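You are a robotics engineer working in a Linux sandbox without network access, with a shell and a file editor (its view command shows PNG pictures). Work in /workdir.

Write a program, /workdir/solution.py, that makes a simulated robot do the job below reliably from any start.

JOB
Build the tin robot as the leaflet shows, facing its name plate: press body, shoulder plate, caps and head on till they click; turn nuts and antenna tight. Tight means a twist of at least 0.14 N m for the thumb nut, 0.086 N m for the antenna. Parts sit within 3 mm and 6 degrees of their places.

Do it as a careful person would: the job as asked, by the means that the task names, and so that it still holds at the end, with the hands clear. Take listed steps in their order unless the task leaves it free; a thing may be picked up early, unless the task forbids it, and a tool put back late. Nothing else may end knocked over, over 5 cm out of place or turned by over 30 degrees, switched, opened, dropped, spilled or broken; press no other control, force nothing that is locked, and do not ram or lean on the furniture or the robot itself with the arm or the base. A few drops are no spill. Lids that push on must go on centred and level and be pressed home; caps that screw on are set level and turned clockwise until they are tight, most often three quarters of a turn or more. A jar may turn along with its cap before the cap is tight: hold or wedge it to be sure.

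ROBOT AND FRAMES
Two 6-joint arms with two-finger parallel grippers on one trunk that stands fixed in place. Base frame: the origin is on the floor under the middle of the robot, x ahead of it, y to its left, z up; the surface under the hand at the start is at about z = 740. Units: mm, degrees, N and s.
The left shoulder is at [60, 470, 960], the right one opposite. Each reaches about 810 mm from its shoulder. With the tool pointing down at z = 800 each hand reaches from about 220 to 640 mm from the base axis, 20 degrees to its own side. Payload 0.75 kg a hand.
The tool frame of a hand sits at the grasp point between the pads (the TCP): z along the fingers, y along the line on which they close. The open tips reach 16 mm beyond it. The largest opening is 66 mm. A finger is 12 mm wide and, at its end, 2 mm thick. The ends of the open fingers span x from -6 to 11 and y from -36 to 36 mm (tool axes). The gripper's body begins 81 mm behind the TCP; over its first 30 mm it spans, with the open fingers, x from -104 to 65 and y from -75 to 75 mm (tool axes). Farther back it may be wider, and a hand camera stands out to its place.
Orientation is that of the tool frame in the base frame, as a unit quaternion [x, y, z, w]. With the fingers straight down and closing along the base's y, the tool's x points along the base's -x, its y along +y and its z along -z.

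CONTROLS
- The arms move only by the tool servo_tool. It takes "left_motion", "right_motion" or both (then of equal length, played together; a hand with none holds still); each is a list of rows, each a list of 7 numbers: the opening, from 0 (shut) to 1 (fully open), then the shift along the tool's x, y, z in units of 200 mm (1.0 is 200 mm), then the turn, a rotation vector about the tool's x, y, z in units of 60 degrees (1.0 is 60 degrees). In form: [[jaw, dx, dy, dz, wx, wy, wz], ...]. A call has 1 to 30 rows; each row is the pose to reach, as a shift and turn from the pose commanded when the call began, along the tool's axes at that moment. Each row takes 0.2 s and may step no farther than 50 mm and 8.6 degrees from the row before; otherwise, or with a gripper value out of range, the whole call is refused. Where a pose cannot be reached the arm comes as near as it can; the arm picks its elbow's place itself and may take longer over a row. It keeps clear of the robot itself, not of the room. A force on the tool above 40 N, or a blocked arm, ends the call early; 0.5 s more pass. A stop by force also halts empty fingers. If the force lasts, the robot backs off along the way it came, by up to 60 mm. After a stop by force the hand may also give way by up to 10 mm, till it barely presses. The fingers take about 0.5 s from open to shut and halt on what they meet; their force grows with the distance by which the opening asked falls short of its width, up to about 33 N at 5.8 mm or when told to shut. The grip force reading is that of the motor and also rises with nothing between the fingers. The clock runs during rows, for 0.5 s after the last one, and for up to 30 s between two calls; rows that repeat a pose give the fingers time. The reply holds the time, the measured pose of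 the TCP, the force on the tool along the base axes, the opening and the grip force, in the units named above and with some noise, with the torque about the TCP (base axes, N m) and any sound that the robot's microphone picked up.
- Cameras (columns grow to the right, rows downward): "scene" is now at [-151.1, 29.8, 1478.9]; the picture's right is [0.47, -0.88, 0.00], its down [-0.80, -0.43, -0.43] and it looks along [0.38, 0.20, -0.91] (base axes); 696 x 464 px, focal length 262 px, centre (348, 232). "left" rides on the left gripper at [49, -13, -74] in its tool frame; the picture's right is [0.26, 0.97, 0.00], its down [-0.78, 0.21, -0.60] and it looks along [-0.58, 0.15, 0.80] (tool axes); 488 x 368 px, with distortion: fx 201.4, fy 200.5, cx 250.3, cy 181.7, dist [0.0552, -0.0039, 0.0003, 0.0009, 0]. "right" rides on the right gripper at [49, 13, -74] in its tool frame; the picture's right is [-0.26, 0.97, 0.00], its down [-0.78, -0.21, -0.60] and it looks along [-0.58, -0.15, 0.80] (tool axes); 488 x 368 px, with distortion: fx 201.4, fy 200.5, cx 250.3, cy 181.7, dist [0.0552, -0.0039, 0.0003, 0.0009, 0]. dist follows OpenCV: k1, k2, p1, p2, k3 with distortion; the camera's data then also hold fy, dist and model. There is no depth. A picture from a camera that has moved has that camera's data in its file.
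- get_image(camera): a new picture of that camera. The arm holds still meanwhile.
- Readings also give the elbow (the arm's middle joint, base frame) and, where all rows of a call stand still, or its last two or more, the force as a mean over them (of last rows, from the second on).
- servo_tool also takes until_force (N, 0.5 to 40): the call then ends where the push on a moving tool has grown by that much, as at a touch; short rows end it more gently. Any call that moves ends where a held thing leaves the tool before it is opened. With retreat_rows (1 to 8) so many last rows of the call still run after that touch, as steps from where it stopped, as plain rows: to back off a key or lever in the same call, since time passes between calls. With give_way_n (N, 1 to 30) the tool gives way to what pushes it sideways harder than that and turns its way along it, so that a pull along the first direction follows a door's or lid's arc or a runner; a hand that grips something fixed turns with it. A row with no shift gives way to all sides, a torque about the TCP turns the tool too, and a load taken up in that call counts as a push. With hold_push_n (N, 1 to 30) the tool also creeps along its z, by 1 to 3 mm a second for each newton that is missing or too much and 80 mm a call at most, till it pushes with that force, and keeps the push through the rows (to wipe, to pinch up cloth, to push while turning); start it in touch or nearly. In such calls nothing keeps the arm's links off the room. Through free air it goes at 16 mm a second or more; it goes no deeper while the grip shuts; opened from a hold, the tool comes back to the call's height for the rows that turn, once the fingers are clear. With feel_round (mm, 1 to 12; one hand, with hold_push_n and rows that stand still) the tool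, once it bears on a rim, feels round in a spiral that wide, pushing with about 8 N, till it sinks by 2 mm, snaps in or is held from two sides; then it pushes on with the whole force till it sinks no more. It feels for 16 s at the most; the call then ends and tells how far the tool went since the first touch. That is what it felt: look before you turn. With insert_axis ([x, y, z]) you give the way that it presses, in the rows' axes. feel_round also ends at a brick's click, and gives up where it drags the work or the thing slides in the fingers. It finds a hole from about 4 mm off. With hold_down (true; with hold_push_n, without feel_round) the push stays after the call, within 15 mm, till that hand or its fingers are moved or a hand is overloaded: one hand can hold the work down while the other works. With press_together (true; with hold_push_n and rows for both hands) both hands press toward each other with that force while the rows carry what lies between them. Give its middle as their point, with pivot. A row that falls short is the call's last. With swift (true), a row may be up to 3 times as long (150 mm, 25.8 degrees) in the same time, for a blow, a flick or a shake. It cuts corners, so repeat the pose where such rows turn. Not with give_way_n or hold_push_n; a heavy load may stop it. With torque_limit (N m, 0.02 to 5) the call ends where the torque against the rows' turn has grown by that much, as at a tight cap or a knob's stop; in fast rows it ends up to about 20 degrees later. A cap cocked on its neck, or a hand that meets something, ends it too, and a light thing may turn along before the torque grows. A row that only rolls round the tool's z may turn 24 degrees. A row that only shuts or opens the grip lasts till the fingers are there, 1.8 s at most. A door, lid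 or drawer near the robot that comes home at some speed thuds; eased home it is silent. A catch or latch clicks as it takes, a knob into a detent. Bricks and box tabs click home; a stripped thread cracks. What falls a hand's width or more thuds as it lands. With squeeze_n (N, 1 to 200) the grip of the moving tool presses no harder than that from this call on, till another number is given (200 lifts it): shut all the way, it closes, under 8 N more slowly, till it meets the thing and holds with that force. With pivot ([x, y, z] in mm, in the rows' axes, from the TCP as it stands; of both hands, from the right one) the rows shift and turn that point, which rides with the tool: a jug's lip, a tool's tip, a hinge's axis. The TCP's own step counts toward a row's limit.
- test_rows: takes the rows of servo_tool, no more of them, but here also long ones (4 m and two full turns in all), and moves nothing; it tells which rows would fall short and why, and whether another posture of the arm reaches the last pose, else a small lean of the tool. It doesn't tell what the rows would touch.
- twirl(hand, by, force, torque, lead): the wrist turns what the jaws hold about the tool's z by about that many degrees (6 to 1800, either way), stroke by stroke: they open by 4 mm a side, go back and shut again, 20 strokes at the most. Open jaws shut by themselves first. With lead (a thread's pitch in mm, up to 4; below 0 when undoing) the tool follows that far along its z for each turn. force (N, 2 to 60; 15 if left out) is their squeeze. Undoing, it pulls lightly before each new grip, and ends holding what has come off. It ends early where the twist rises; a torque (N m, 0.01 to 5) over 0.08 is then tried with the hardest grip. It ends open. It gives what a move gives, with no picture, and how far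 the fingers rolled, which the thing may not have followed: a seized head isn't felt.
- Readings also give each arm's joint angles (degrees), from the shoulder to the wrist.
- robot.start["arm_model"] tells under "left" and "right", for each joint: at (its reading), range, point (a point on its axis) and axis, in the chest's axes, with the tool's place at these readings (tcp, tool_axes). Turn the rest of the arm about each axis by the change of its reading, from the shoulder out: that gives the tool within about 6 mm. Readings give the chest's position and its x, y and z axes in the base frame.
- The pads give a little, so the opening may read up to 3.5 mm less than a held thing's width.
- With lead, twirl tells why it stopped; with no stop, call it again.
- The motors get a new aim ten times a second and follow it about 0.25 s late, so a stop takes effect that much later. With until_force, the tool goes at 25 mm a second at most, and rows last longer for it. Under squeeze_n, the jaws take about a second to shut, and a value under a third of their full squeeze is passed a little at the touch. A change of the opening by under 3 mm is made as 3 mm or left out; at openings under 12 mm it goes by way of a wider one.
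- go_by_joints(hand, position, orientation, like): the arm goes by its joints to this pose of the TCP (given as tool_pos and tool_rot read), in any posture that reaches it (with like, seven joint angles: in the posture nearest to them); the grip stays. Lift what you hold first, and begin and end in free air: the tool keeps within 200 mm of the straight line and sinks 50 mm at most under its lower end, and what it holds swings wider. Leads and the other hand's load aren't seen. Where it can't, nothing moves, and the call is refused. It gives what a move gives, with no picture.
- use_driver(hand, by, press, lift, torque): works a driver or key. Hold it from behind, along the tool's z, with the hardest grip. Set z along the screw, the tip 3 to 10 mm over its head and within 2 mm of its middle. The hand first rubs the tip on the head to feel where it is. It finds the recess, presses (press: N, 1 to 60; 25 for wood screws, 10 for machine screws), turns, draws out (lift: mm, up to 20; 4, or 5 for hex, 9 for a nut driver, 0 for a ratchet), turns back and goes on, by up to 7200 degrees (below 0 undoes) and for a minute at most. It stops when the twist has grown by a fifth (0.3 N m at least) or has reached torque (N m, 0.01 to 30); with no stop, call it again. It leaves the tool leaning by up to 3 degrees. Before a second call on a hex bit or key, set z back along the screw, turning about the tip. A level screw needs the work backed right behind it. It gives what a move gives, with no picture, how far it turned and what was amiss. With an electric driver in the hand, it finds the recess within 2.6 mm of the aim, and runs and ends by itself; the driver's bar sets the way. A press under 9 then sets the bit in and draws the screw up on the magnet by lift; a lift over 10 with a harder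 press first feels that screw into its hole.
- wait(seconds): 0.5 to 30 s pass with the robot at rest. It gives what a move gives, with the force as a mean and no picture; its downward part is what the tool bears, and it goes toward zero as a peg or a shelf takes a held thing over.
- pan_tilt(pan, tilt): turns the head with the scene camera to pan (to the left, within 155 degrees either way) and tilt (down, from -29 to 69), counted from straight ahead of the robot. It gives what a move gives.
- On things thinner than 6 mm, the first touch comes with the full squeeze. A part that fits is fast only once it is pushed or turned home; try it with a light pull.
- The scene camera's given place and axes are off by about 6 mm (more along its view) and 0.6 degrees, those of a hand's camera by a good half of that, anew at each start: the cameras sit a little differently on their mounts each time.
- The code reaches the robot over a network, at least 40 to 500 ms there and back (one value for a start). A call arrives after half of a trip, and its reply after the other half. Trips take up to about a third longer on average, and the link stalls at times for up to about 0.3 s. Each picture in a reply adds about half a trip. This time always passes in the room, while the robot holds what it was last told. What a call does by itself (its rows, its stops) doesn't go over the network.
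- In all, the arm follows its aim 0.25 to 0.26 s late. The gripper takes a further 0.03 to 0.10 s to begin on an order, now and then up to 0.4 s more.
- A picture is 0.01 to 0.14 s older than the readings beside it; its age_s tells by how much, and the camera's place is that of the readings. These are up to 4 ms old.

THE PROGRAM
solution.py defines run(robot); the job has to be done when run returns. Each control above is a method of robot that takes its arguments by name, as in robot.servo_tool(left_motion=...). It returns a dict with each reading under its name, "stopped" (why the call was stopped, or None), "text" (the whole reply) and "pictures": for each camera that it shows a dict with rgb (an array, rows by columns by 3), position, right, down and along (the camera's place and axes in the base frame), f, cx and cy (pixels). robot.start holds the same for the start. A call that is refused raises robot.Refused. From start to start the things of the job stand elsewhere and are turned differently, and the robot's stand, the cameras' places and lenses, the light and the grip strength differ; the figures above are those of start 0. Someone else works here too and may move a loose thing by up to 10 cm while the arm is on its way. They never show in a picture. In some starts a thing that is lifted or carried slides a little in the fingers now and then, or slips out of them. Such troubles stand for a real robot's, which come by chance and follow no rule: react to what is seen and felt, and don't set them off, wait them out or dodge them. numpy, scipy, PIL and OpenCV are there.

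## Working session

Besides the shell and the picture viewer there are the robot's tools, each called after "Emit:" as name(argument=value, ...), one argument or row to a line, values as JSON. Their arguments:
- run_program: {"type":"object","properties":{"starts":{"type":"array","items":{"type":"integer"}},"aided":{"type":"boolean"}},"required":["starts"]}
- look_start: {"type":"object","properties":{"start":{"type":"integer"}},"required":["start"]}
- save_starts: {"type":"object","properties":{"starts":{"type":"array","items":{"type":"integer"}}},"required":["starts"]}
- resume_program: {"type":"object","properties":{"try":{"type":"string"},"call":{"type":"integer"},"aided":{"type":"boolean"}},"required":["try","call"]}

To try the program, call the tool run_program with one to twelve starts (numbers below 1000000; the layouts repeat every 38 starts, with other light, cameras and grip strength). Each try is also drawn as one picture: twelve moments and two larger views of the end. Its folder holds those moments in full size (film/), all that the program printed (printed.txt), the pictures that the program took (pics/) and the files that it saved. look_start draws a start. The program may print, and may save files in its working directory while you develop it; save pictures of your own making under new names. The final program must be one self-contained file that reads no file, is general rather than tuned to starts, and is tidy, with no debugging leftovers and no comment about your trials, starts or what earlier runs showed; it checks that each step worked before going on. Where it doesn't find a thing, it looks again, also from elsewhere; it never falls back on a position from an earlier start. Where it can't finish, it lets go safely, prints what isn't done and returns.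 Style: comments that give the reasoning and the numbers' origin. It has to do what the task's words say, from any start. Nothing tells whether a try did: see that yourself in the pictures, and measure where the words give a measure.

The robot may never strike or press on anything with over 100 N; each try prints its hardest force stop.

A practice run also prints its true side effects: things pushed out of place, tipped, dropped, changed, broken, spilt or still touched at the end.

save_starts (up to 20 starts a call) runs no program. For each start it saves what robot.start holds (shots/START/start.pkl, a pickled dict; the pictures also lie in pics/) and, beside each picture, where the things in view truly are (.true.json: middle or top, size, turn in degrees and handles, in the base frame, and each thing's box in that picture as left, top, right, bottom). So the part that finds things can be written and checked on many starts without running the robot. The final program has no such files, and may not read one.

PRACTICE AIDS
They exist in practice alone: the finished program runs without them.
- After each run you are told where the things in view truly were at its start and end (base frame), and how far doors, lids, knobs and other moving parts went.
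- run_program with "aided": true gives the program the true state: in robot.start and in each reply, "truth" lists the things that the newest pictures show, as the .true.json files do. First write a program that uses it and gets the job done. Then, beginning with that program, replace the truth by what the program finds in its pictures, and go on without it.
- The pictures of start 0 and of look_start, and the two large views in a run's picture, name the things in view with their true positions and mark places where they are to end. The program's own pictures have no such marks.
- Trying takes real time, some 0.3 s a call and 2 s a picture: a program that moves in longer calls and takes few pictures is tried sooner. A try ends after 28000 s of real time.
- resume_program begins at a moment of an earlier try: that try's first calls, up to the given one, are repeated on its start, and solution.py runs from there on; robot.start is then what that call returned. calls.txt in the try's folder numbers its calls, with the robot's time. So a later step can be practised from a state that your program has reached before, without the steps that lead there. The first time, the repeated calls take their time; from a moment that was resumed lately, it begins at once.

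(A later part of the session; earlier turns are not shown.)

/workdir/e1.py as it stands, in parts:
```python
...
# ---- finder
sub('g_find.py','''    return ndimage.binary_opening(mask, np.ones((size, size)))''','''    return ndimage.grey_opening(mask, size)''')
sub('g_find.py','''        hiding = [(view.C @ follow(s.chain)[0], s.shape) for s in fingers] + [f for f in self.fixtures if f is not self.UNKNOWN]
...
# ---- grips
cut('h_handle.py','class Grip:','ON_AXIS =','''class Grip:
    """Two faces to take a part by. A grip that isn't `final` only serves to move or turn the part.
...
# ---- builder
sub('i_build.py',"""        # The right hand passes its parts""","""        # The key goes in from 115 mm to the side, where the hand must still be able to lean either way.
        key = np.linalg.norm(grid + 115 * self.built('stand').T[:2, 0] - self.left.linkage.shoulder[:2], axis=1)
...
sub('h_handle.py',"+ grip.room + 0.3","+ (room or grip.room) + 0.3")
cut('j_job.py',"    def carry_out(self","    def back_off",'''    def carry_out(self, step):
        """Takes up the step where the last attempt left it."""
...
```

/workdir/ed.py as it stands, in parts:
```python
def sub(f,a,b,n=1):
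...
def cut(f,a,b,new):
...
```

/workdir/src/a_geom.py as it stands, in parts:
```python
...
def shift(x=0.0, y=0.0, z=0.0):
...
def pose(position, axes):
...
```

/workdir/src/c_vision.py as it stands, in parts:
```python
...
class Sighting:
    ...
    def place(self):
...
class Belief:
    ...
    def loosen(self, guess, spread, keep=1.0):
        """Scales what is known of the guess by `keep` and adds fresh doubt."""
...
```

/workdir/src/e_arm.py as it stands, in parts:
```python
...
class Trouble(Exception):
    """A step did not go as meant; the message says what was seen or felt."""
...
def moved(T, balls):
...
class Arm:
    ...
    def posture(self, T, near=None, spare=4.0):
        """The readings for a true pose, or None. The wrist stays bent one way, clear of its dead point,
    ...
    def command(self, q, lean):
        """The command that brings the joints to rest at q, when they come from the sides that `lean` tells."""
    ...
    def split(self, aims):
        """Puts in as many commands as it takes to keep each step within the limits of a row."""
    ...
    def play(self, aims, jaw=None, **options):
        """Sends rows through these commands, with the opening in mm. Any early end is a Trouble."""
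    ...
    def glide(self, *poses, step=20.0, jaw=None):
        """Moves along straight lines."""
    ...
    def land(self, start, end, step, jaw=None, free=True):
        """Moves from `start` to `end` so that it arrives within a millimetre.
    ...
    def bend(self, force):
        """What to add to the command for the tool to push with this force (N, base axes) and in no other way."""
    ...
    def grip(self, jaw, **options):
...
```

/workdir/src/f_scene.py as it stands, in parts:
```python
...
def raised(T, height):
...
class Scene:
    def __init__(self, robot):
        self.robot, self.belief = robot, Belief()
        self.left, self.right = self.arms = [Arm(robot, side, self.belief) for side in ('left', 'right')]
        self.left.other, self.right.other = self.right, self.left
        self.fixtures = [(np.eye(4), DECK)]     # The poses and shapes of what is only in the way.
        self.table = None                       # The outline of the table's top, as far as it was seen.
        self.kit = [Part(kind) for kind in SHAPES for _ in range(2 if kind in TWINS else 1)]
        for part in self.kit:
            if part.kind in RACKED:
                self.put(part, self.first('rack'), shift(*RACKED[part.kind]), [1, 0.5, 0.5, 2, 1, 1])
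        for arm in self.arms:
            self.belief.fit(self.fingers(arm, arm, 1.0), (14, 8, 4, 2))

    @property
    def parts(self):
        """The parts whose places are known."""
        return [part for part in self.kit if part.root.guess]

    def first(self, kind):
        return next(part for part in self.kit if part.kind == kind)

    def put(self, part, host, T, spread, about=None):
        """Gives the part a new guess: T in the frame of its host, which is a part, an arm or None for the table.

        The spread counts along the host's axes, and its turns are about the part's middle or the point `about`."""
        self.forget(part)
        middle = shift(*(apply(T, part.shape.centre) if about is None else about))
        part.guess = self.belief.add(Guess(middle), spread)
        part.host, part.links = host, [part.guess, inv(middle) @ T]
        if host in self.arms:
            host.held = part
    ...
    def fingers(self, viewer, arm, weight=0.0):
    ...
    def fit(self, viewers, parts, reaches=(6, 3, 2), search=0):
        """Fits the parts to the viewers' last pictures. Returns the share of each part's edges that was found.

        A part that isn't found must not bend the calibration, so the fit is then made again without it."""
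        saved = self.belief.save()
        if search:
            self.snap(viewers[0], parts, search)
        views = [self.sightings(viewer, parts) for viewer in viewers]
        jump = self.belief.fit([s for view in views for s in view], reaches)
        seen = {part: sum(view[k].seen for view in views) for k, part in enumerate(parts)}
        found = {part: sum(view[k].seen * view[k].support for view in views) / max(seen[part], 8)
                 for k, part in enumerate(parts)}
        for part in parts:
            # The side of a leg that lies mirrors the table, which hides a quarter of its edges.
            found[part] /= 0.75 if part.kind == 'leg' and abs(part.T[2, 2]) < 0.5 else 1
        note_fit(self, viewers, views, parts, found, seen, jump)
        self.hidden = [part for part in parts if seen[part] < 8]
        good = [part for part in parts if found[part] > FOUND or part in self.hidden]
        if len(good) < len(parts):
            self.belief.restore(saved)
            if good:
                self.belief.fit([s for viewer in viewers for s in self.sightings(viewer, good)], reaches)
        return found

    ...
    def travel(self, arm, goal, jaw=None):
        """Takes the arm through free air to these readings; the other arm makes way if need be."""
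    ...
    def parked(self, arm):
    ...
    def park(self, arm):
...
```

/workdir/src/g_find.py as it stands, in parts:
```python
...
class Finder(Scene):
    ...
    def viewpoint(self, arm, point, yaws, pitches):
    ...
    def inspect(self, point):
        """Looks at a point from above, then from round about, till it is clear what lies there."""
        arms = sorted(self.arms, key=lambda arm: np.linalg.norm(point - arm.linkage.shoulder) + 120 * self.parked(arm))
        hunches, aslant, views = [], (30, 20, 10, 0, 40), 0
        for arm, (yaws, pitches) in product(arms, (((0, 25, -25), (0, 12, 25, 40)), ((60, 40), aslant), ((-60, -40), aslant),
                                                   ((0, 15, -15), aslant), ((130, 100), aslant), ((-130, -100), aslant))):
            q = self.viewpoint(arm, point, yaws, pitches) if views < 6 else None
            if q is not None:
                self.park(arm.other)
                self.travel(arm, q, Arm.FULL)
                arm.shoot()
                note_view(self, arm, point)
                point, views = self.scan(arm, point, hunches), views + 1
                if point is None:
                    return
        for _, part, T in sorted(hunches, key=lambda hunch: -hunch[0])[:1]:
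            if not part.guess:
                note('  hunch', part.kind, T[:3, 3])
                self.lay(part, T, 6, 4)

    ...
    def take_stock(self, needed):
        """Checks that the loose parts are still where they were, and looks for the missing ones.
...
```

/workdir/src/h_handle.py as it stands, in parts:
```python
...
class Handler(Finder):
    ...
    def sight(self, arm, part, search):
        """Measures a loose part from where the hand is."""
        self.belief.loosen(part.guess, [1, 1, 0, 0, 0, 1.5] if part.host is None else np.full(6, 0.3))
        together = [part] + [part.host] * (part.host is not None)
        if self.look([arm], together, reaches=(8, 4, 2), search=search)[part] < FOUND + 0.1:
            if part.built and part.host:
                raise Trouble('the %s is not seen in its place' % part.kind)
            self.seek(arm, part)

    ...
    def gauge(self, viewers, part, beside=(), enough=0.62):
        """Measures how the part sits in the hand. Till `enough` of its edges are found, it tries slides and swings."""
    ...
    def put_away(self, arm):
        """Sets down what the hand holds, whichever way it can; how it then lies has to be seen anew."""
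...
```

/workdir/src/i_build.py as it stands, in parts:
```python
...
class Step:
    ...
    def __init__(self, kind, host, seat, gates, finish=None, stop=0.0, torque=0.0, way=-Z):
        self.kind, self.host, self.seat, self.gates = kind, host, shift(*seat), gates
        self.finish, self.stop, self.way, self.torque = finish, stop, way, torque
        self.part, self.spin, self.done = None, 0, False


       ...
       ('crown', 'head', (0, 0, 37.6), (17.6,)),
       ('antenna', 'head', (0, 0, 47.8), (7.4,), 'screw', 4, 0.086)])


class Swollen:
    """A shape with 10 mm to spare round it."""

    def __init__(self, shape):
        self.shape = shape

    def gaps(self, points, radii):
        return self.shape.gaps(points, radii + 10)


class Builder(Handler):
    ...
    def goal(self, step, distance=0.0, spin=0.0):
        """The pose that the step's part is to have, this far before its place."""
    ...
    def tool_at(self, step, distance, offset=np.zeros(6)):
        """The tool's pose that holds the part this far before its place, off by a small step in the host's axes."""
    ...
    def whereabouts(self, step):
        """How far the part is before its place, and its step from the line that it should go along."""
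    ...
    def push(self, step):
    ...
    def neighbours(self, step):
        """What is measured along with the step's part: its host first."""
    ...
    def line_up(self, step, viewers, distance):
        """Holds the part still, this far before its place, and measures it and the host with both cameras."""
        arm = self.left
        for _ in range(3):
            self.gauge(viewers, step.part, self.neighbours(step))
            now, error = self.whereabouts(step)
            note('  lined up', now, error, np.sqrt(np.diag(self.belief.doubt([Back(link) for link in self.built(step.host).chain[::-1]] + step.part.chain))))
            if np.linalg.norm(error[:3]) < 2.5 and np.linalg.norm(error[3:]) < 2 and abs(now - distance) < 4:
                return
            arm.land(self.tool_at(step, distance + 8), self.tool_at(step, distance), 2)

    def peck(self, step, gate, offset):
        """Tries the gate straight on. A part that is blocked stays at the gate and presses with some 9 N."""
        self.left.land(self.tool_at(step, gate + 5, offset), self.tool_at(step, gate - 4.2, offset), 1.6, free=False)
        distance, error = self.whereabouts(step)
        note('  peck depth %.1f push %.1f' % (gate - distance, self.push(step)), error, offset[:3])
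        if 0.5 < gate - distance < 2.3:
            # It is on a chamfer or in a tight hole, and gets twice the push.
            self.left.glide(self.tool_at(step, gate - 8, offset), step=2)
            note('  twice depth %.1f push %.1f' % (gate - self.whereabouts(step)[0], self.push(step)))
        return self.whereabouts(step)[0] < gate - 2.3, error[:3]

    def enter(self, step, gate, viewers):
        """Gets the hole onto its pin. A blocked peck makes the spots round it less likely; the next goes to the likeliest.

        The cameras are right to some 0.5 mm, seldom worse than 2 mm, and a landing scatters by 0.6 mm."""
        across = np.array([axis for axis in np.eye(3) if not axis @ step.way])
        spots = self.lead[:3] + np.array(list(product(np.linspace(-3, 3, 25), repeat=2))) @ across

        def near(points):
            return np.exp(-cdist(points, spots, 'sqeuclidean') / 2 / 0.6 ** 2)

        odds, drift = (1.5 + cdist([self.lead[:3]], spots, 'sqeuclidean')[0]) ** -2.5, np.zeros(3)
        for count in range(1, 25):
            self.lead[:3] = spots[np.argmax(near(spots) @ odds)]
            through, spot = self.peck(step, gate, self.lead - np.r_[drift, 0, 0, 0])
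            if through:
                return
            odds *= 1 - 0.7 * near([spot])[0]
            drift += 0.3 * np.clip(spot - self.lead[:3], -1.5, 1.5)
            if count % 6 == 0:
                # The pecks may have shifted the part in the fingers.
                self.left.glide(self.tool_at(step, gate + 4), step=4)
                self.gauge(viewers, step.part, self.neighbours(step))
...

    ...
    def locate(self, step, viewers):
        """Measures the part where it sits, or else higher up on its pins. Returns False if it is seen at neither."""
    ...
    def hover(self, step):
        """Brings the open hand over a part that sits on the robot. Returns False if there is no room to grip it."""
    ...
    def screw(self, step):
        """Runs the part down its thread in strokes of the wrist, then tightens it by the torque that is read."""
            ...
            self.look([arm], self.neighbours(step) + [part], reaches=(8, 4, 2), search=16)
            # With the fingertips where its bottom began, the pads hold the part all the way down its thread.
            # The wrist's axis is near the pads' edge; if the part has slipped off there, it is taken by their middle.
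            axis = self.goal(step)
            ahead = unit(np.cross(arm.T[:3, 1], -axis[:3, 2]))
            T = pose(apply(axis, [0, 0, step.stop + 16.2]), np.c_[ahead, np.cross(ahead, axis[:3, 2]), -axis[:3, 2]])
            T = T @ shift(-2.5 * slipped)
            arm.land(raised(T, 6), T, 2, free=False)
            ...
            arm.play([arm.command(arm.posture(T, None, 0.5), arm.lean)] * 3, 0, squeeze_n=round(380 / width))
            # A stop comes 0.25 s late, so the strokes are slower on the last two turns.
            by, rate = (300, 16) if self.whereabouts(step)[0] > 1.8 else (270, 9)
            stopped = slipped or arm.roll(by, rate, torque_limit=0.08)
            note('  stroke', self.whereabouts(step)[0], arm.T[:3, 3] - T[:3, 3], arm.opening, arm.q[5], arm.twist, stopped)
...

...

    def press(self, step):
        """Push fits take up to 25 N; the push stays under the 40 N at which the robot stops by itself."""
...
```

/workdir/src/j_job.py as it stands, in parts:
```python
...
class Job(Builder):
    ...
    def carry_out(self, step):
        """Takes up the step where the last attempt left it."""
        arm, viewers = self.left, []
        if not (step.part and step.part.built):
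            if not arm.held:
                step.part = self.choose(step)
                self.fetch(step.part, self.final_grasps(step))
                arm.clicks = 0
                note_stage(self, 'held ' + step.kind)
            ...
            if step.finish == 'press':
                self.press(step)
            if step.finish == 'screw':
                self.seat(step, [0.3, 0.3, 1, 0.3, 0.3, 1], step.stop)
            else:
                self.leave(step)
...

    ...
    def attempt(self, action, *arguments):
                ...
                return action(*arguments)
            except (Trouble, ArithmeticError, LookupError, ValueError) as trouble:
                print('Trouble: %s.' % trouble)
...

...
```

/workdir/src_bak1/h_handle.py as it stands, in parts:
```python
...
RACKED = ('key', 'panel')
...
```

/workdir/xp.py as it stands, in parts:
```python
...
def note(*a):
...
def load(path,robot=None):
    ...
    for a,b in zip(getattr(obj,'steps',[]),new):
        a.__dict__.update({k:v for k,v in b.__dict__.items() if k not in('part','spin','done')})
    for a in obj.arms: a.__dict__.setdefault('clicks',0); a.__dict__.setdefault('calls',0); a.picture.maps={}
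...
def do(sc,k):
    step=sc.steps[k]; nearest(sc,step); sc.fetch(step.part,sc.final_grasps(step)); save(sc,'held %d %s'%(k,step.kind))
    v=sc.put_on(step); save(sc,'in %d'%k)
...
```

```bash
cd /workdir && ls runs | tr '\n' ' ' | cut -c1-1500; python - <<'E'
import glob,re
for k in ('body','shoulder','cap','head'):
    print('==',k)
    for f in sorted(glob.glob('runs/0[45]*/out.txt')):
        cur=None; L=[]
        for l in open(f):
            if 'CHECKPOINT held' in l: cur=l.split()[3]; L=[]
            if cur==k:
                if 'peck depth' in l: L.append('p%s'%l.split()[3])
                if 'twice depth' in l: L.append('t%s'%l.split()[3])
                if 'in place' in l: L.append('[%s]'%l.split()[3])
                if ' press ' in l: L.append('%s:%s'%(l.split()[2],l.split()[3]))
                if 'heard' in l: L.append('click')
                if 'CHECKPOINT done' in l or 'TROUBLE' in l: print(f[5:17],' '.join(L)[:200]); cur=None
E
```

```text
002_start1 004_start4 005_start4 006_start4 007_start4 008_start4 009_start4 010_start4 011_start4 012_start4 013_start4 014_start4 015_start4 016_start4 017_start4 018_start4 019_start4 020_start4 021_start4 022_start4 023_start4 024_start4 025_start4 026_start4 027_start4 028_start4 029_start4 030_start4 031_start4 032_start4 033_start4 034_start4 035_start4 036_start4 037_start4 038_start4 039_start4 040_start4 041_start4 042_start4 043_start4 044_start4 045_start0 045_start1 045_start10 045_start11 045_start12 045_start2 045_start3 045_start5 045_start6 045_start7 045_start8 045_start9 046_start4 047_start4 048_start4 049_start0 049_start1 049_start2 049_start3 050_start1 050_start17 050_start2 050_start25 051_start0 051_start1 051_start2 051_start3 052_start1 053_start1 054_start1 054_start2 054_start3 054_start5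 056_start13 056_start21 056_start40 056_start45 057_start0 057_start1 057_start2 057_start3 058_start0 058_start1 058_start2 059_start1003 059_start1004 059_start13 059_start21 
== body
051_start0/o p3.7 [0.70] 14:0.49 21:0.40 click 28:-0.79
051_start1/o p5.2 [1.01] 14:0.35 21:0.15 28:-0.35 click 35:-1.53
051_start3/o p3.8 [0.48] 14:-0.20 21:-0.20 28:-0.40 click 35:-1.30
054_start1/o p2.8 [3.21] 14:1.85 21:1.87 28:1.77 35:1.58 click 42:-3.64
054_start3/o p1.2 p3.2 [0.54] 14:0.21 21:0.11 28:-0.09 click 35:-0.99
054_start5/o p5.8 [0.54] 14:-0.01 click 21:-0.81
056_start13/ p3.6 [0.44] 14:0.08 21:-0.01 click 28:-0.91
056_start21/ p3.8 [0.15] 14:0.29 21:-0.21 28:-0.61 click 35:-1.70
056_start45/ p3.2 [2.02] 14:1.21 21:1.21 click 28:-1.00
059_start21/ p2.0 t2.4 [4.45] p2.0 t2.5 [4.46] p2.0 t3.8 [3.02] 14:1.81 21:1.79 28:1.69 35:0.67 42:0.37 49:-15.21 56:-15.21
059_start21/ p3.6 [1.42] 14:0.55 21:0.24 28:0.14 click 35:-2.87
== shoulder
051_start0/o p3.8 [1.25] 14:1.06 21:0.86 click 28:-0.14
054_start1/o p0.3 p0.9 [1.43] 14:1.10 21:1.05 28:0.54 click 35:0.15
054_start3/o p2.5 [0.98] 14:1.12 21:1.01 click 28:0.12
054_start5/o p4.7 [1.18] 14:0.98 21:0.79 click 28:-0.12
056_start21/ p4.0 [0.94] 14:0.83 21:0.82 click 28:-0.08
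059_start21/ p1.1 t1.3 p4.3 [1.03] 14:0.98 21:0.87 28:0.76 click 35:0.06
== cap
051_start0/o p6.6 [1.59] 14:1.32 21:1.20 click 28:0.20
051_start0/o p3.4 [0.95] 14:0.46 21:0.25 click 28:-0.35
054_start1/o p-0.1 p3.7 [1.61] 14:1.20 click 21:0.27
054_start1/o p6.3 [1.15] click 14:0.05
054_start3/o p6.3 [1.29] 14:1.00 21:0.71 click 28:-0.18
054_start3/o p0.4 p0.4 [1.39] 14:1.44 21:1.24 click 28:0.25
054_start5/o p3.7 [1.71] 14:1.59 click 21:0.68
054_start5/o p-0.3 p6.5 [1.69] 14:0.90 21:0.78 click 28:0.18
056_start21/ p6.3 [1.39] 14:1.23 click 21:0.33
056_start21/ p-0.1 p-0.1 p-0.2 p-0.3 [1.27] click 14:0.24
059_start21/ p0.7 t5.9 [1.22] 14:1.12 click 21:0.21
059_start21/ p0.1 p0.2 p0.2 p0.6 t1.1 p1.5 t6.7 [1.22] click 14:0.28
== head
051_start0/o p3.6 [5.04] 14:3.74 click 21:0.11
054_start1/o p3.3 [5.44] 14:4.83 21:4.13 28:1.53 click 35:0.04
054_start3/o p3.9 [4.83] 14:3.97 click 21:0.01
054_start5/o p3.9 [5.14] 14:4.51 21:3.80 click 28:0.01
059_start21/ p2.9 [5.03] 14:4.05 click 21:0.25
```

```bash
cd /workdir && python - <<'E'
import glob,re
for k in ('nut','antenna'):
    print('==',k)
    for f in sorted(glob.glob('runs/05[1-9]*/out.txt')):
        cur=None; L=[]
        for l in open(f):
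            if 'CHECKPOINT held' in l: cur=l.split()[3]; L=[]
            if cur==k:
                if '  stroke' in l:
                    v=[float(x) for x in re.findall(r'-?\d+\.?\d*',l)]
                    L.append('%.1f(%.0f,%.0f)o%.0f%s'%(v[1],v[2],v[3],v[5],'!%d'%v[6] if 'True' in l else ''))
                if '  twist' in l: L.append('t%s/%.0f'%(l.split()[2],float(l.split()[-1])))
                if 'CHECKPOINT done' in l or 'TROUBLE' in l:
                    i=next((i for i,x in enumerate(L) if '!' in x),len(L))
                    print(f[5:16],i,' '.join(L[max(i-1,0):])[:150], 'TR'*('TROUBLE' in l)); cur=None
E
```

```text
== nut
051_start0/ 7 1.9(-2,-1)o18 0.9(0,0)o18!67 t0.23/64 t0.26/61 t0.27/58 
051_start0/ 7 1.4(-1,-2)o19 0.4(-1,-1)o18!68 t0.40/66 t0.39/63 
051_start1/ 7 0.8(1,0)o19 -0.1(-0,-0)o18!66 t0.27/63 t0.28/60 
051_start1/ 7 0.7(-2,1)o19 -0.1(-1,-1)o18!65 t0.22/62 t0.28/59 t0.32/56 
051_start3/ 7 2.0(-0,0)o19 1.3(-0,-0)o18!33 t0.23/31 t0.36/28 
051_start3/ 7 1.4(-1,0)o18 0.6(-4,-0)o18!39 t0.22/37 t0.10/34 t0.13/31 t0.19/28 t0.26/25 t0.26/22 t0.28/19 
054_start1/ 7 0.7(-1,0)o19 -0.0(2,2)o18!87 t0.19/85 t0.22/82 t0.33/79 
054_start1/ 8 1.0(-1,0)o19 0.2(-1,0)o18!19 t0.37/16 t0.38/13 
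054_start3/ 7 1.2(1,1)o19 0.2(0,-0)o18!95 t0.18/92 t0.26/89 t0.27/86 
054_start3/ 7 1.0(0,1)o19 0.5(1,1)o18!76 t0.31/73 t0.29/70 
054_start5/ 7 1.9(-2,2)o19 1.1(-1,0)o18!23 t0.37/21 t0.37/18 
054_start5/ 7 1.7(1,1)o18 0.9(0,-0)o18!19 t0.23/16 t0.31/13 
056_start13 7 1.6(-1,-1)o18 0.7(-1,-0)o18!71 t0.28/18 t0.35/18 
056_start13 7 1.7(-1,-1)o19 1.0(2,-0)o18!24 t0.28/18 t0.37/18 
056_start21 7 1.1(0,1)o18 0.6(-0,1)o18!-29 t0.34/18 t0.40/18 
056_start21 7 1.4(0,1)o18 0.8(-1,1)o18!13 t0.33/18 t0.32/18 
056_start45 7 0.9(-0,2)o18 0.1(-2,1)o18!26 t0.14/18 t0.26/18 t0.21/18 t0.31/18 
056_start45 7 0.7(-0,2)o18 -0.1(-0,0)o18!4 t0.30/18 t0.36/18 
059_start13 7 1.0(-1,-1)o18 0.2(-0,-1)o18!4 t0.31/18 t0.38/18 
059_start13 7 1.4(-0,-1)o18 0.8(4,9)o0!10 0.8(4,-0)o0!164 0.8(4,0)o3!164 0.8(4,1)o4!165 0.8(3,-0)o0!164 0.8(4,0)o3!164 0.8(4,-0)o5!164 0.8(4,2)o4!164 0.8(5,-0)o4!16 TR
059_start21 7 0.5(1,2)o18 -0.1(-3,2)o18!1 t0.11/17 t0.05/15 -0.1(-1,-0)o19!164 t0.11/18 t0.17/18 t0.05/18 t0.02/18 t0.20/18 t0.33/18 
059_start21 7 1.4(0,1)o19 0.6(-2,1)o17!28 t0.36/17 t0.41/17 
== antenna
051_start0/ 4 1.1(6,2)o4 1.2(6,5)o1!-114 t0.09/-118 t0.19/-121 t0.04/-124 t0.12/-127 t0.10/-130 t0.13/-133 t0.13/-136 t0.12/-139 t0.20/-142 -0.8(1,1)o17!65 t0.24/62 
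054_start1/ 4 0.8(3,2)o16 1.0(-7,-6)o2!76 t0.12/74 t0.13/71 t0.16/68 t0.08/65 t0.11/62 t0.01/59 t0.12/56 t0.14/53 t0.11/50 -0.1(-6,-4)o0!68 t0.10/65 t0.11/62 t0.11/ 
054_start3/ 3 1.9(1,1)o17 1.0(6,3)o2!-135 t0.14/-138 t0.08/-141 t0.08/-144 t0.06/-147 t0.09/-150 t0.10/-153 t0.09/-156 t0.17/-159 t0.22/-162 -0.0(-3,-1)o0!12 t0.09/ 
054_start5/ 4 0.8(3,2)o15 0.9(-3,-5)o0!51 t0.20/48 t0.20/45 t0.27/42 
059_start21 3 1.5(-1,-0)o16 0.9(0,-0)o16!-53 t0.15/16 t0.25/16 t0.29/16 
```

```bash
cd /workdir && awk '$1>=434 && $1<=452' runs/059_start13/out.txt | cut -c1-260; awk '/^#44[3-6] /,/^#447/' runs/059_start13/log.txt | grep -v "^right\|chest\|head pan\|elbow" | cut -c1-200 | head -60; ls runs/059_start13/ov_04[45]*
```

```text
434   stroke 2.05 [-0.08 -1.4  -1.02] 17.60 -134.65 0.06 False
437     fit l stand 0.84/95 foot 0.79/73 leg 0.00/0 leg 0.00/0 hip 0.69/312 nut 0.46/94 nut 0.52/72 jump 1.6
440   stroke 1.35 [-0.18 -1.   -2.01] 18.40 -104.80 0.09 False
443     fit l stand 0.84/95 foot 0.79/75 leg 0.00/0 leg 0.00/0 hip 0.70/312 nut 0.45/96 nut 0.49/72 jump 1.6
446   >> servo_tool stopped in row 18 (left hand): the held thing left the tool; the commanded pose is now the measured one
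446   stroke 0.78 [ 4.26  8.81 -0.44] 0.00 10.64 -0.11 True
450     fit l stand 0.04/89 foot 0.20/63 leg 0.00/0 leg 0.00/0 hip 0.09/339 nut 0.15/88 nut 0.16/59 jump 1.8
452   stroke 0.78 [ 4.07 -0.1   5.6 ] 0.00 164.22 -0.08 True
#443 get_image {'camera': 'left'} real 0.7

#444 servo_tool {'left_motion': 6} real 1.9
time_s: 858.5
left_tool_pos: [364.1, 226.0, 852.2]
left_tool_rot: [0.879, -0.477, 0.006, -0.02]
left_contact_force: [1.4, -0.4, 2.3]
left_ft_torque: [0.12, 0.03, -0.1]
left_opening: 33.2
left_gripper_force: 0.1
left_joint angles: [40.0, 17.4, 0.0, 108.6, -3.0, 53.7, 164.7]
left joints allow a turn about the tool's z of: [340.0, -10.0]
#445 servo_tool {'left_motion': 3, 'squeeze_n': 20} real 2.4
time_s: 859.7
left_tool_pos: [362.6, 224.7, 851.8]
left_tool_rot: [0.878, -0.478, 0.005, -0.019]
left_contact_force: [1.8, -1.1, 0.6]
left_mean force: [-0.29, -1.52, -0.49]
left_ft_torque: [0.03, 0.08, 0.07]
left_opening: 18.4
left_gripper_force: 17.7
left_joint angles: [40.2, 17.4, 0.0, 108.8, -2.8, 53.7, 164.7]
left joints allow a turn about the tool's z of: [340.0, -10.0]
#446 servo_tool {'left_motion': 30, 'torque_limit': 0.08} real 15.8
time_s: 866.2
left_tool_pos: [364.6, 236.4, 852.2]
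left_tool_rot: [0.262, 0.965, 0.027, 0.001]
left_contact_force: [0.9, -0.9, 1.6]
left_ft_torque: [0.09, -0.01, -0.11]
left_opening: 0.0
left_gripper_force: 26.0
left_joint angles: [39.0, 17.2, 0.0, 109.0, -3.5, 55.1, 10.6]
left joints allow a turn about the tool's z of: [180.0, -160.0]
stopped in row 18 (left hand): the held thing left the tool; the commanded pose is now the measured one
#447 servo_tool {'left_motion': 1} real 1.6
runs/059_start13/ov_0443l.jpg
runs/059_start13/ov_0450l.jpg
runs/059_start13/ov_0455l.jpg
```

```bash
cd /workdir && python - <<'E'
import glob,re,numpy as np
R=[]
for f in sorted(glob.glob('runs/05[1-9]*/out.txt')):
    last=None
    for l in open(f):
        if ' fit ' in l: last=l
        if 'lined up' in l:
            v=re.findall(r'(\w+) (\d\.\d+)/(\d+)',last)
            w=np.array([[float(a),int(b)] for _,a,b in v[1:]])
            R.append(((w[:,0]@w[:,1])/max(w[:,1].sum(),1),w[:,1].sum(),f[5:16],last.strip()[:150]))
R.sort()
for r in R[:12]: print('%.2f'%r[0],*r[1:])
print(len(R),np.percentile([r[0] for r in R],[5,25,50]),np.percentile([r[1] for r in R],[0,5,25,50]))
E
grep -n "def best_shift" -A32 src/c_vision.py; cat ed.py
```

```text
0.66 623.0 059_start21 436     fit lr body 0.77/296 hip 0.59/152 stand 0.72/150 foot 0.68/110 foot 0.70/126 leg 0.59/39 leg 0.66/40 nut 0.33/3 nut 0.36/3 jump 12.1
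0.69 796.0 054_start1/ 583     fit lr arm 0.72/129 shoulder 0.68/639 stand 0.81/32 hip 0.69/28 body 0.74/97 motor 0.00/0 panel 0.00/0 jump 3.5
0.70 806.0 054_start1/ 586     fit lr arm 0.73/127 shoulder 0.68/642 stand 0.82/35 hip 0.67/28 body 0.77/101 motor 0.00/0 panel 0.00/0 jump 2.0
0.71 615.0 051_start0/ 536     fit lr arm 0.72/121 shoulder 0.65/395 stand 0.81/117 hip 0.79/46 body 0.82/57 motor 0.00/0 panel 0.00/0 jump 1.5
0.71 587.0 059_start21 497     fit lr body 0.72/329 hip 0.69/152 stand 0.79/97 foot 0.71/110 foot 0.73/137 leg 0.64/38 leg 0.65/39 nut 0.40/4 nut 0.41/10 jump 6.3
0.71 284.0 051_start1/ 86     fit lr foot 0.77/302 stand 0.71/284 jump 1.2
0.71 334.0 051_start0/ 92     fit lr foot 0.80/275 stand 0.71/334 jump 2.3
0.71 396.0 056_start40 106     fit lr foot 0.77/283 stand 0.71/396 jump 1.6
0.71 589.0 059_start21 447     fit lr body 0.80/312 hip 0.74/109 stand 0.78/152 foot 0.68/115 foot 0.70/127 leg 0.59/37 leg 0.68/40 nut 0.49/5 nut 0.45/4 jump 2.3
0.71 703.0 056_start21 568     fit lr arm 0.74/129 shoulder 0.66/504 stand 0.86/49 hip 0.82/67 body 0.86/83 motor 0.00/0 panel 0.00/0 jump 1.7
0.71 867.0 054_start5/ 626     fit lr arm 0.72/137 shoulder 0.66/610 stand 0.85/31 hip 0.84/75 body 0.84/151 motor 0.00/0 panel 0.00/0 jump 2.9
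0.71 776.0 054_start3/ 576     fit lr arm 0.74/130 shoulder 0.67/580 stand 0.85/59 hip 0.82/59 body 0.86/78 motor 0.00/0 panel 0.00/0 jump 2.4
202 [0.71373767 0.74       0.76459107] [216.   266.15 426.5  551.5 ]
343:def best_shift(sightings, reach, step=2):
344-    """The shift in the picture that best puts the sightings' outlines between the right colours, and its merit."""
345-    active = lay_out(sightings, 4)
346-    if not active:
347-        return np.zeros(2), 0.0
348-    picture = active[0].picture
349-    uv, normals, inner, outer = (np.concatenate([getattr(s, k) for s in active])
350-                                 for k in ('uv', 'normals', 'inner', 'outer'))
351-    use = np.flatnonzero(inner != outer)
352-    if not len(use):
353-        return np.zeros(2), 0.0
354-    use = use[::1 + len(use) // 150]
355-    grid = np.arange(-reach, reach + 1, step)
356-    shifts = np.stack(np.meshgrid(grid, grid), -1).reshape(-1, 2)
357-    within, without = (uv[use, None] + d * normals[use, None] + shifts for d in (-2.5, 2.5))
358-    merit = (picture.look_up(inner[use], within) - picture.look_up(inner[use], without)
359-             + picture.look_up(outer[use], without) - picture.look_up(outer[use], within)).mean(0) / 2
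360-    best = np.argmax(merit * (1 - 0.15 * (shifts ** 2).sum(1) / reach ** 2))
361-    return shifts[best], float(merit[best])
def sub(f,a,b,n=1):
    p=f if '/' in f else '/workdir/src/'+f
    s=open(p).read(); assert a in s,(f,a); open(p,'w').write(s.replace(a,b,n))
def cut(f,a,b,new):
    "replace from the start of a up to the start of b (or the end of file)"
    p=f if '/' in f else '/workdir/src/'+f
    s=open(p).read(); i=s.index(a); j=s.index(b,i+1) if b else len(s); open(p,'w').write(s[:i]+new+s[j:])
```

```bash
cd /workdir && rm -rf src_bak5 && cp -r src src_bak5 && diff -rq src src_bak5; grep -c "PUSHES\|def check_seen" src/*.py; python - <<'E'
from ed import *
# 1. the robot has to be seen where it is thought to be
sub('f_scene.py',"""        self.hidden = [part for part in parts if seen[part] < 8]
""","""        self.hidden = [part for part in parts if seen[part] < 8]
        built = [(seen[part], found[part]) for part in parts if part.built]
        self.robot_seen = sum(count * share for count, share in built) >= 0.33 * sum(count for count, _ in built)
""")
sub('f_scene.py',"""        A part that isn't found must not bend the calibration, so the fit is then made again without it.\"\"\"""",
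"""        A part that isn't found must not bend the calibration, so the fit is then made again without it.
        Of what is built, some 75 % of the edges are found if it is in its place, and 10 % if it has moved.\"\"\"""")
sub('i_build.py',"""            self.gauge(viewers, step.part, self.neighbours(step))
            now, error = self.whereabouts(step)
""","""            self.gauge(viewers, step.part, self.neighbours(step))
            if not self.robot_seen:
                raise Trouble('the stand is not where it was')
            now, error = self.whereabouts(step)
""")
sub('i_build.py',"""            # With the fingertips where its bottom began, the pads hold the part all the way down its thread.
            # The wrist's axis is near the pads' edge; if the part has slipped off there, it is taken by their middle.
            axis = self.goal(step)
""","""            if not self.robot_seen:
                raise Trouble('the stand is not where it was')
            # With the fingertips where its bottom began, the pads hold the part all the way down its thread.
            # The wrist's axis is near the pads' edge, where a part that gets tight may be squeezed out;
            # so on the last two turns it is taken nearer their middle.
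            axis, last = self.goal(step), self.whereabouts(step)[0] < 1.8
""")
sub('i_build.py',"T = T @ shift(-2.5 * slipped)","T = T @ shift(-2.5 if slipped else -1.3 * last)")
sub('i_build.py',"""            # A stop comes 0.25 s late, so the strokes are slower on the last two turns.
            by, rate = (300, 16) if self.whereabouts(step)[0] > 1.8 else (270, 9)
""","""            # A stop comes 0.25 s late, so the last strokes are slower.
            by, rate = (270, 9) if last else (300, 16)
""")
sub('h_handle.py',"""        together = [part] + [part.host] * (part.host is not None)
""","""        together = [part] + [other for other in self.parts if other.root is part.root and other is not part]
""")
sub('g_find.py',"""        arms = sorted(self.arms, key=lambda arm: np.linalg.norm(point - arm.linkage.shoulder) + 120 * self.parked(arm))
""","""        arms = sorted((arm for arm in self.arms if not arm.held),
                      key=lambda arm: np.linalg.norm(point - arm.linkage.shoulder) + 120 * self.parked(arm))
""")
sub('j_job.py',"""        for arm in self.arms:
            if arm.held and (thorough or arm.held.kind not in RACKED):
                self.put_away(arm)
""","""        for arm in self.arms:
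            if arm.held and (thorough or arm.held.kind not in RACKED):
                self.put_away(arm)

    def check_stand(self):
        \"\"\"A mishap may have shifted the stand, so an empty hand's camera measures it anew.\"\"\"
        stand = self.built('stand')
        if not stand.guess:
            self.take_stock([stand])
        if not stand.guess:
            raise Trouble('the stand was not found')
        for arm in self.arms:
            q = None if arm.held else self.viewpoint(arm, stand.centre, (0, 25, -25, 50, -50), (25, 12, 40))
            if q is not None:
                self.park(arm.other)
                self.travel(arm, q, Arm.FULL)
                self.belief.loosen(stand.guess, [3, 3, 0, 0, 0, 3])
                self.sight(arm, stand, 24)
                return
""")
sub('j_job.py',"""        arm, viewers = self.left, []
        if not (step.part and step.part.built):
""","""        arm, viewers = self.left, []
        if step.begun:
            self.check_stand()
        step.begun = True
        if not (step.part and step.part.built):
""")
sub('i_build.py',"self.part, self.spin, self.done = None, 0, False","self.part, self.spin, self.begun, self.done = None, 0, False, False")
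sub('j_job.py',"(Trouble, ArithmeticError, LookupError, ValueError)","(Trouble, ArithmeticError, LookupError, StopIteration, ValueError)")
# 2. pecks that only swing the part; pressing
cut('i_build.py',"    def peck(self","    def enter(self",'''    def peck(self, step, gate, offset):
        """Tries the gate straight on; returns how deep the part went, and where. A blocked part presses with some 9 N."""
        self.left.land(self.tool_at(step, gate + 5, offset), self.tool_at(step, gate - 4.2, offset), 1.6, free=False)
        distance, error = self.whereabouts(step)
        note('  peck depth %.1f push %.1f' % (gate - distance, self.push(step)), error, offset[:3])
        if 0.5 < gate - distance < step.deep:
            # It is on a chamfer or in a tight hole, and gets twice the push.
            self.left.glide(self.tool_at(step, gate - 8, offset), step=2)
            note('  twice depth %.1f push %.1f' % (gate - self.whereabouts(step)[0], self.push(step)))
        return gate - self.whereabouts(step)[0], error[:3]

''')
sub('i_build.py',"""            through, spot = self.peck(step, gate, self.lead - np.r_[drift, 0, 0, 0])
            if through:
                return
""","""            depth, spot = self.peck(step, gate, self.lead - np.r_[drift, 0, 0, 0])
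            if depth > step.deep:
                return
""")
sub('i_build.py',"""            if count % 6 == 0:
                # The pecks may have shifted the part in the fingers.
""","""            if count % 6 == 0 or depth > 1.6:
                # The pecks may have shifted the part in the fingers.
""")
sub('i_build.py',"""        self.part, self.spin, self.begun""","""        # A wide part that is blocked at one end swings in the fingers, and so lets the hand sink some way too.
        self.deep = 3.3 if kind in ('body', 'shoulder') else 2.3
        self.part, self.spin, self.begun""")
cut('i_build.py',"    def press(self",None,'''    def press(self, step, T):
        """Pushes harder and harder with the tool at T, till there is a click or the hand slides past the part's place.

        Push fits take up to 25 N; the push stays under the 40 N at which the robot stops by itself."""
        arm = self.left
        way = self.goal(step)[:3, :3] @ step.way
        rest = arm.command(arm.posture(T, None, 0.5), arm.lean)
        for force in range(14, 60, 7):
            if not arm.clicks and self.push(step) < 31 and (arm.T - T)[:3, 3] @ way < 2.5:
                arm.play([rest + arm.bend(way * force)] * 2)
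                note('  press', force, *self.whereabouts(step), arm.force, (arm.T - T)[:3, 3])
        arm.play([rest])

    def push_home(self, step):
        """A fit may be tighter than the pads' friction; the fingertips then push on the part from above."""
        arm, (point, jaw) = self.left, PUSHES[step.kind]
        if not self.hover(step):
            raise Trouble('the left hand can not get at the %s again' % step.kind)
        if self.locate(step, [arm]):
            T = self.goal(step) @ pose(point, arm.grasp.H) @ shift(-3.6, 0, -16.2)
            arm.grip(jaw)
            arm.land(raised(T, 50), T, 4, free=False)
            self.press(step, T)
            arm.glide(raised(T, 60), step=12)
            if not arm.clicks:
                raise Trouble('the %s does not click' % step.kind)
''')
sub('i_build.py',"""class Swollen:""","""# Where the fingertips can push on a part that has to click, and their opening there.
PUSHES = {'body': ((0, 2.6, 29), 0), 'shoulder': ((0, 0, 11.8), 30), 'cap': ((0, 0, 15.8), 0), 'head': ((0, 0, 37), 18)}


class Swollen:""")
sub('i_build.py',"""('antenna', 'head', (0, 0, 47.8), (7.4,), 'screw', 4, 0.086)])


# Where""","""('antenna', 'head', (0, 0, 47.8), (7.4,), 'screw', 4, 0.086)])
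# Where""")
sub('j_job.py',"""                self.press(step)
""","""                self.press(step, self.tool_at(step, 0, self.lead))
""")
sub('j_job.py',"""        if step.finish == 'screw':
            self.screw(step)
        elif not""","""        if step.finish == 'press' and not arm.clicks:
            viewers = []
            self.push_home(step)
        if step.finish == 'screw':
            self.screw(step)
        elif not""")
E
sed -i 's/sc.final_grasps(step)/sc.upright_grasps(step.part)/' e4.py; sed -i "s/if k not in('part','spin','done')})/if k not in('part','spin','done','begun')}); a.__dict__.setdefault('begun',False)/" xp.py; sed -n 28,70p src/j_job.py; cat dry.py; ls lay | wc -l; sed -n 140,175p xp.py
```

```text
src/a_geom.py:0
src/b_parts.py:0
src/c_vision.py:0
src/d_kin.py:0
src/e_arm.py:0
src/f_scene.py:0
src/g_find.py:0
src/h_handle.py:0
src/i_build.py:0
src/j_job.py:0
    def carry_out(self, step):
        """Takes up the step where the last attempt left it."""
        arm, viewers = self.left, []
        if step.begun:
            self.check_stand()
        step.begun = True
        if not (step.part and step.part.built):
            if not arm.held:
                step.part = self.choose(step)
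                self.fetch(step.part, self.final_grasps(step))
                arm.clicks = 0
                note_stage(self, 'held ' + step.kind)
            viewers = self.put_on(step)
            if step.finish == 'press':
                self.press(step, self.tool_at(step, 0, self.lead))
            if step.finish == 'screw':
                self.seat(step, [0.3, 0.3, 1, 0.3, 0.3, 1], step.stop)
            else:
                self.leave(step)
        elif step.finish == 'screw':
            if not self.hover(step):
                raise Trouble('the left hand can not get at the %s again' % step.kind)
            self.locate(step, [arm])
            self.take_hold(step)
        if step.finish == 'press' and not arm.clicks:
            viewers = []
            self.push_home(step)
        if step.finish == 'screw':
            self.screw(step)
        elif not self.verify(step, viewers):
            self.look_for(step)
        self.park(self.right)
        step.done = True
        note_stage(self, 'done ' + step.kind)

    def look_for(self, step):
        """The part is not seen in its place. If it isn't on the table either, the light has hidden it."""
        part = step.part
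        part.built = False
        self.lose(part)
        self.take_stock([part])
        if part.guess:
            raise Trouble('the %s has fallen off' % part.kind)
from xp import *
G.quiet=True
class Stub:
    class Refused(Exception): pass
    def __init__(s,start): s.start=start
def layout(s):
    things=[]
    for c in ('scene','left','right'): things+=json.load(open('/workdir/shots/%d/pics/000_%s.true.json'%(s,c)))['things']
    if os.path.exists('/workdir/lay/%d.json'%s): things+=json.load(open('/workdir/lay/%d.json'%s))
    out=[]
    for t in things:
        if t['name'] in NAME:
            n,T=truth_pose(t)
            if not any(n==m and np.linalg.norm(T[:3,3]-U[:3,3])<8 for m,U in out): out.append((n,T))
    return out
def world(s):
    sc=Job(Stub(pickle.load(open('/workdir/shots/%d/start.pkl'%s,'rb'))))
    L=layout(s); d=dict(L)
    if 'key' in d and 'panel' in d:
        v=d['key'][:3,3]-d['panel'][:3,3]; R=shift(*d['panel'][:2,3],740)@turn(Z,heading(v))@shift(39.5); L.append(('rack',R))
    for n,T in L:
        if n not in RACKED:
            sc.lay(next(p for p in sc.kit if p.kind==n and not p.guess),T)
    p=Picture(sc.robot.start['pictures']['scene']); v=View(p,p.read)
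    try: sc.map_table(v)
    except Exception as e: print('map',e)
    front=-sc.table[np.argmin(sc.table[:,0]),2]/sc.table[:,0].min()
    sc.table=hull([(front,-620),(front,790),(front+700,790),(front+700,-620)])
    return sc
def build_to(sc,k):
    st=sc.built('stand'); site=sc.choose_site()
    if np.linalg.norm(site-st.T[:2,3])>=25: sc.lay(st,shift(*(site-st.T[:2,3]))@st.T)
    for step in sc.steps[:k]:
        step.part=next(p for p in sc.kit if p.kind==step.kind and not p.built); sc.seat(step,[.1]*6); step.done=True
if __name__=='__main__':
  for s in map(int,sys.argv[1:]):
    sc=world(s); o=[]
    if not sc.first('rack').guess or not sc.first('stand').guess: print(s,'no rack/stand'); continue
    build_to(sc,9)
    for k in (9,10):
        step=sc.steps[k]; p=step.part=sc.first(step.kind); f=sc.final_grasps(step)
        H=list(sc.holds(sc.left,p,p.T,sc.obstacles([p,p.host]),f)); A=list(sc.holds(sc.left,p,p.T,sc.obstacles([p,p.host]),grasps(p.kind)))
        d=p.centre-sc.left.linkage.shoulder
        o.append('%s r%d a%d fin%d hold%d %s all%d'%(p.kind,np.hypot(*d[:2]),wrap(heading(p.T[:3,0])-heading(d)),len(f),len(H),sorted({(g.tilt*(1 if g.spin==0 else -1),g.skew) for c,g in H},key=lambda t:abs(t[0])+abs(t[1]))[:2],len(A)))
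        sc.seat(step,[.1]*6)
    print(s,'st',int(heading(sc.built('stand').T[:3,0])),' | '.join(o),flush=True)
9
def dry(sc,verbose=True):
    fin=lambda g:g.grip.final and not g.tilt; moves=0; fails=[]; t0=time.time()
    site=sc.choose_site(); st=sc.built('stand'); cor=sc.corridor(st.T[:2,3],site)
    if np.linalg.norm(site-st.T[:2,3])>=25:
        for p in sc.loose():
            if sc.within(p,cor):
                try: a,g,P=sc.next_move(p,[g for g in grasps(p.kind) if fin(g)],cor); sc.lay(p,P); moves+=1
                except Trouble as e: fails.append('clear '+p.kind)
        sc.lay(st,shift(*(site-st.T[:2,3]))@st.T)
    clear=moves
    for step in sc.steps:
        nearest(sc,step); t=time.time(); f=sc.final_grasps(step); p=step.part
        try:
            for n in range(5):
                a,g,P=sc.next_move(p,f)
                if verbose: print(step.kind,a.side,g.grip.centre,g.spin,g.tilt,p.centre,P is not None and P[:3,3],'%.1f'%(time.time()-t))
                if P is None: break
                sc.lay(p,P); moves+=1
            else: fails.append('loop '+p.kind)
        except Trouble as e:
            fails.append(p.kind)
            if verbose:
                print(e,p.centre,time.time()-t)
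                for g in grasps(p.kind):
                    if (g.tilt==0 or p.T[2,2]<.5 and abs(g.tilt) in (40,50)) and g.spin%180==0 and verbose>1: print('    ',g.grip.centre,g.spin,g.tilt,[why(sc,a,p,g) for a in sc.arms],why_seat(sc,step,g) if g.tilt==0 else '')
        sc.put(p,sc.built(step.host),step.seat,np.ones(6)); p.built=True
    return site,clear,moves,fails,round(time.time()-t0)
def tr(robot,name,sc=None):
    robot.get_image(camera='right'); 
    note('TRUTH',[(t['centre'],t['yaw'],t['tilt'],t['foot_top_z']) for t in robot.truth if name in t['name']])
```

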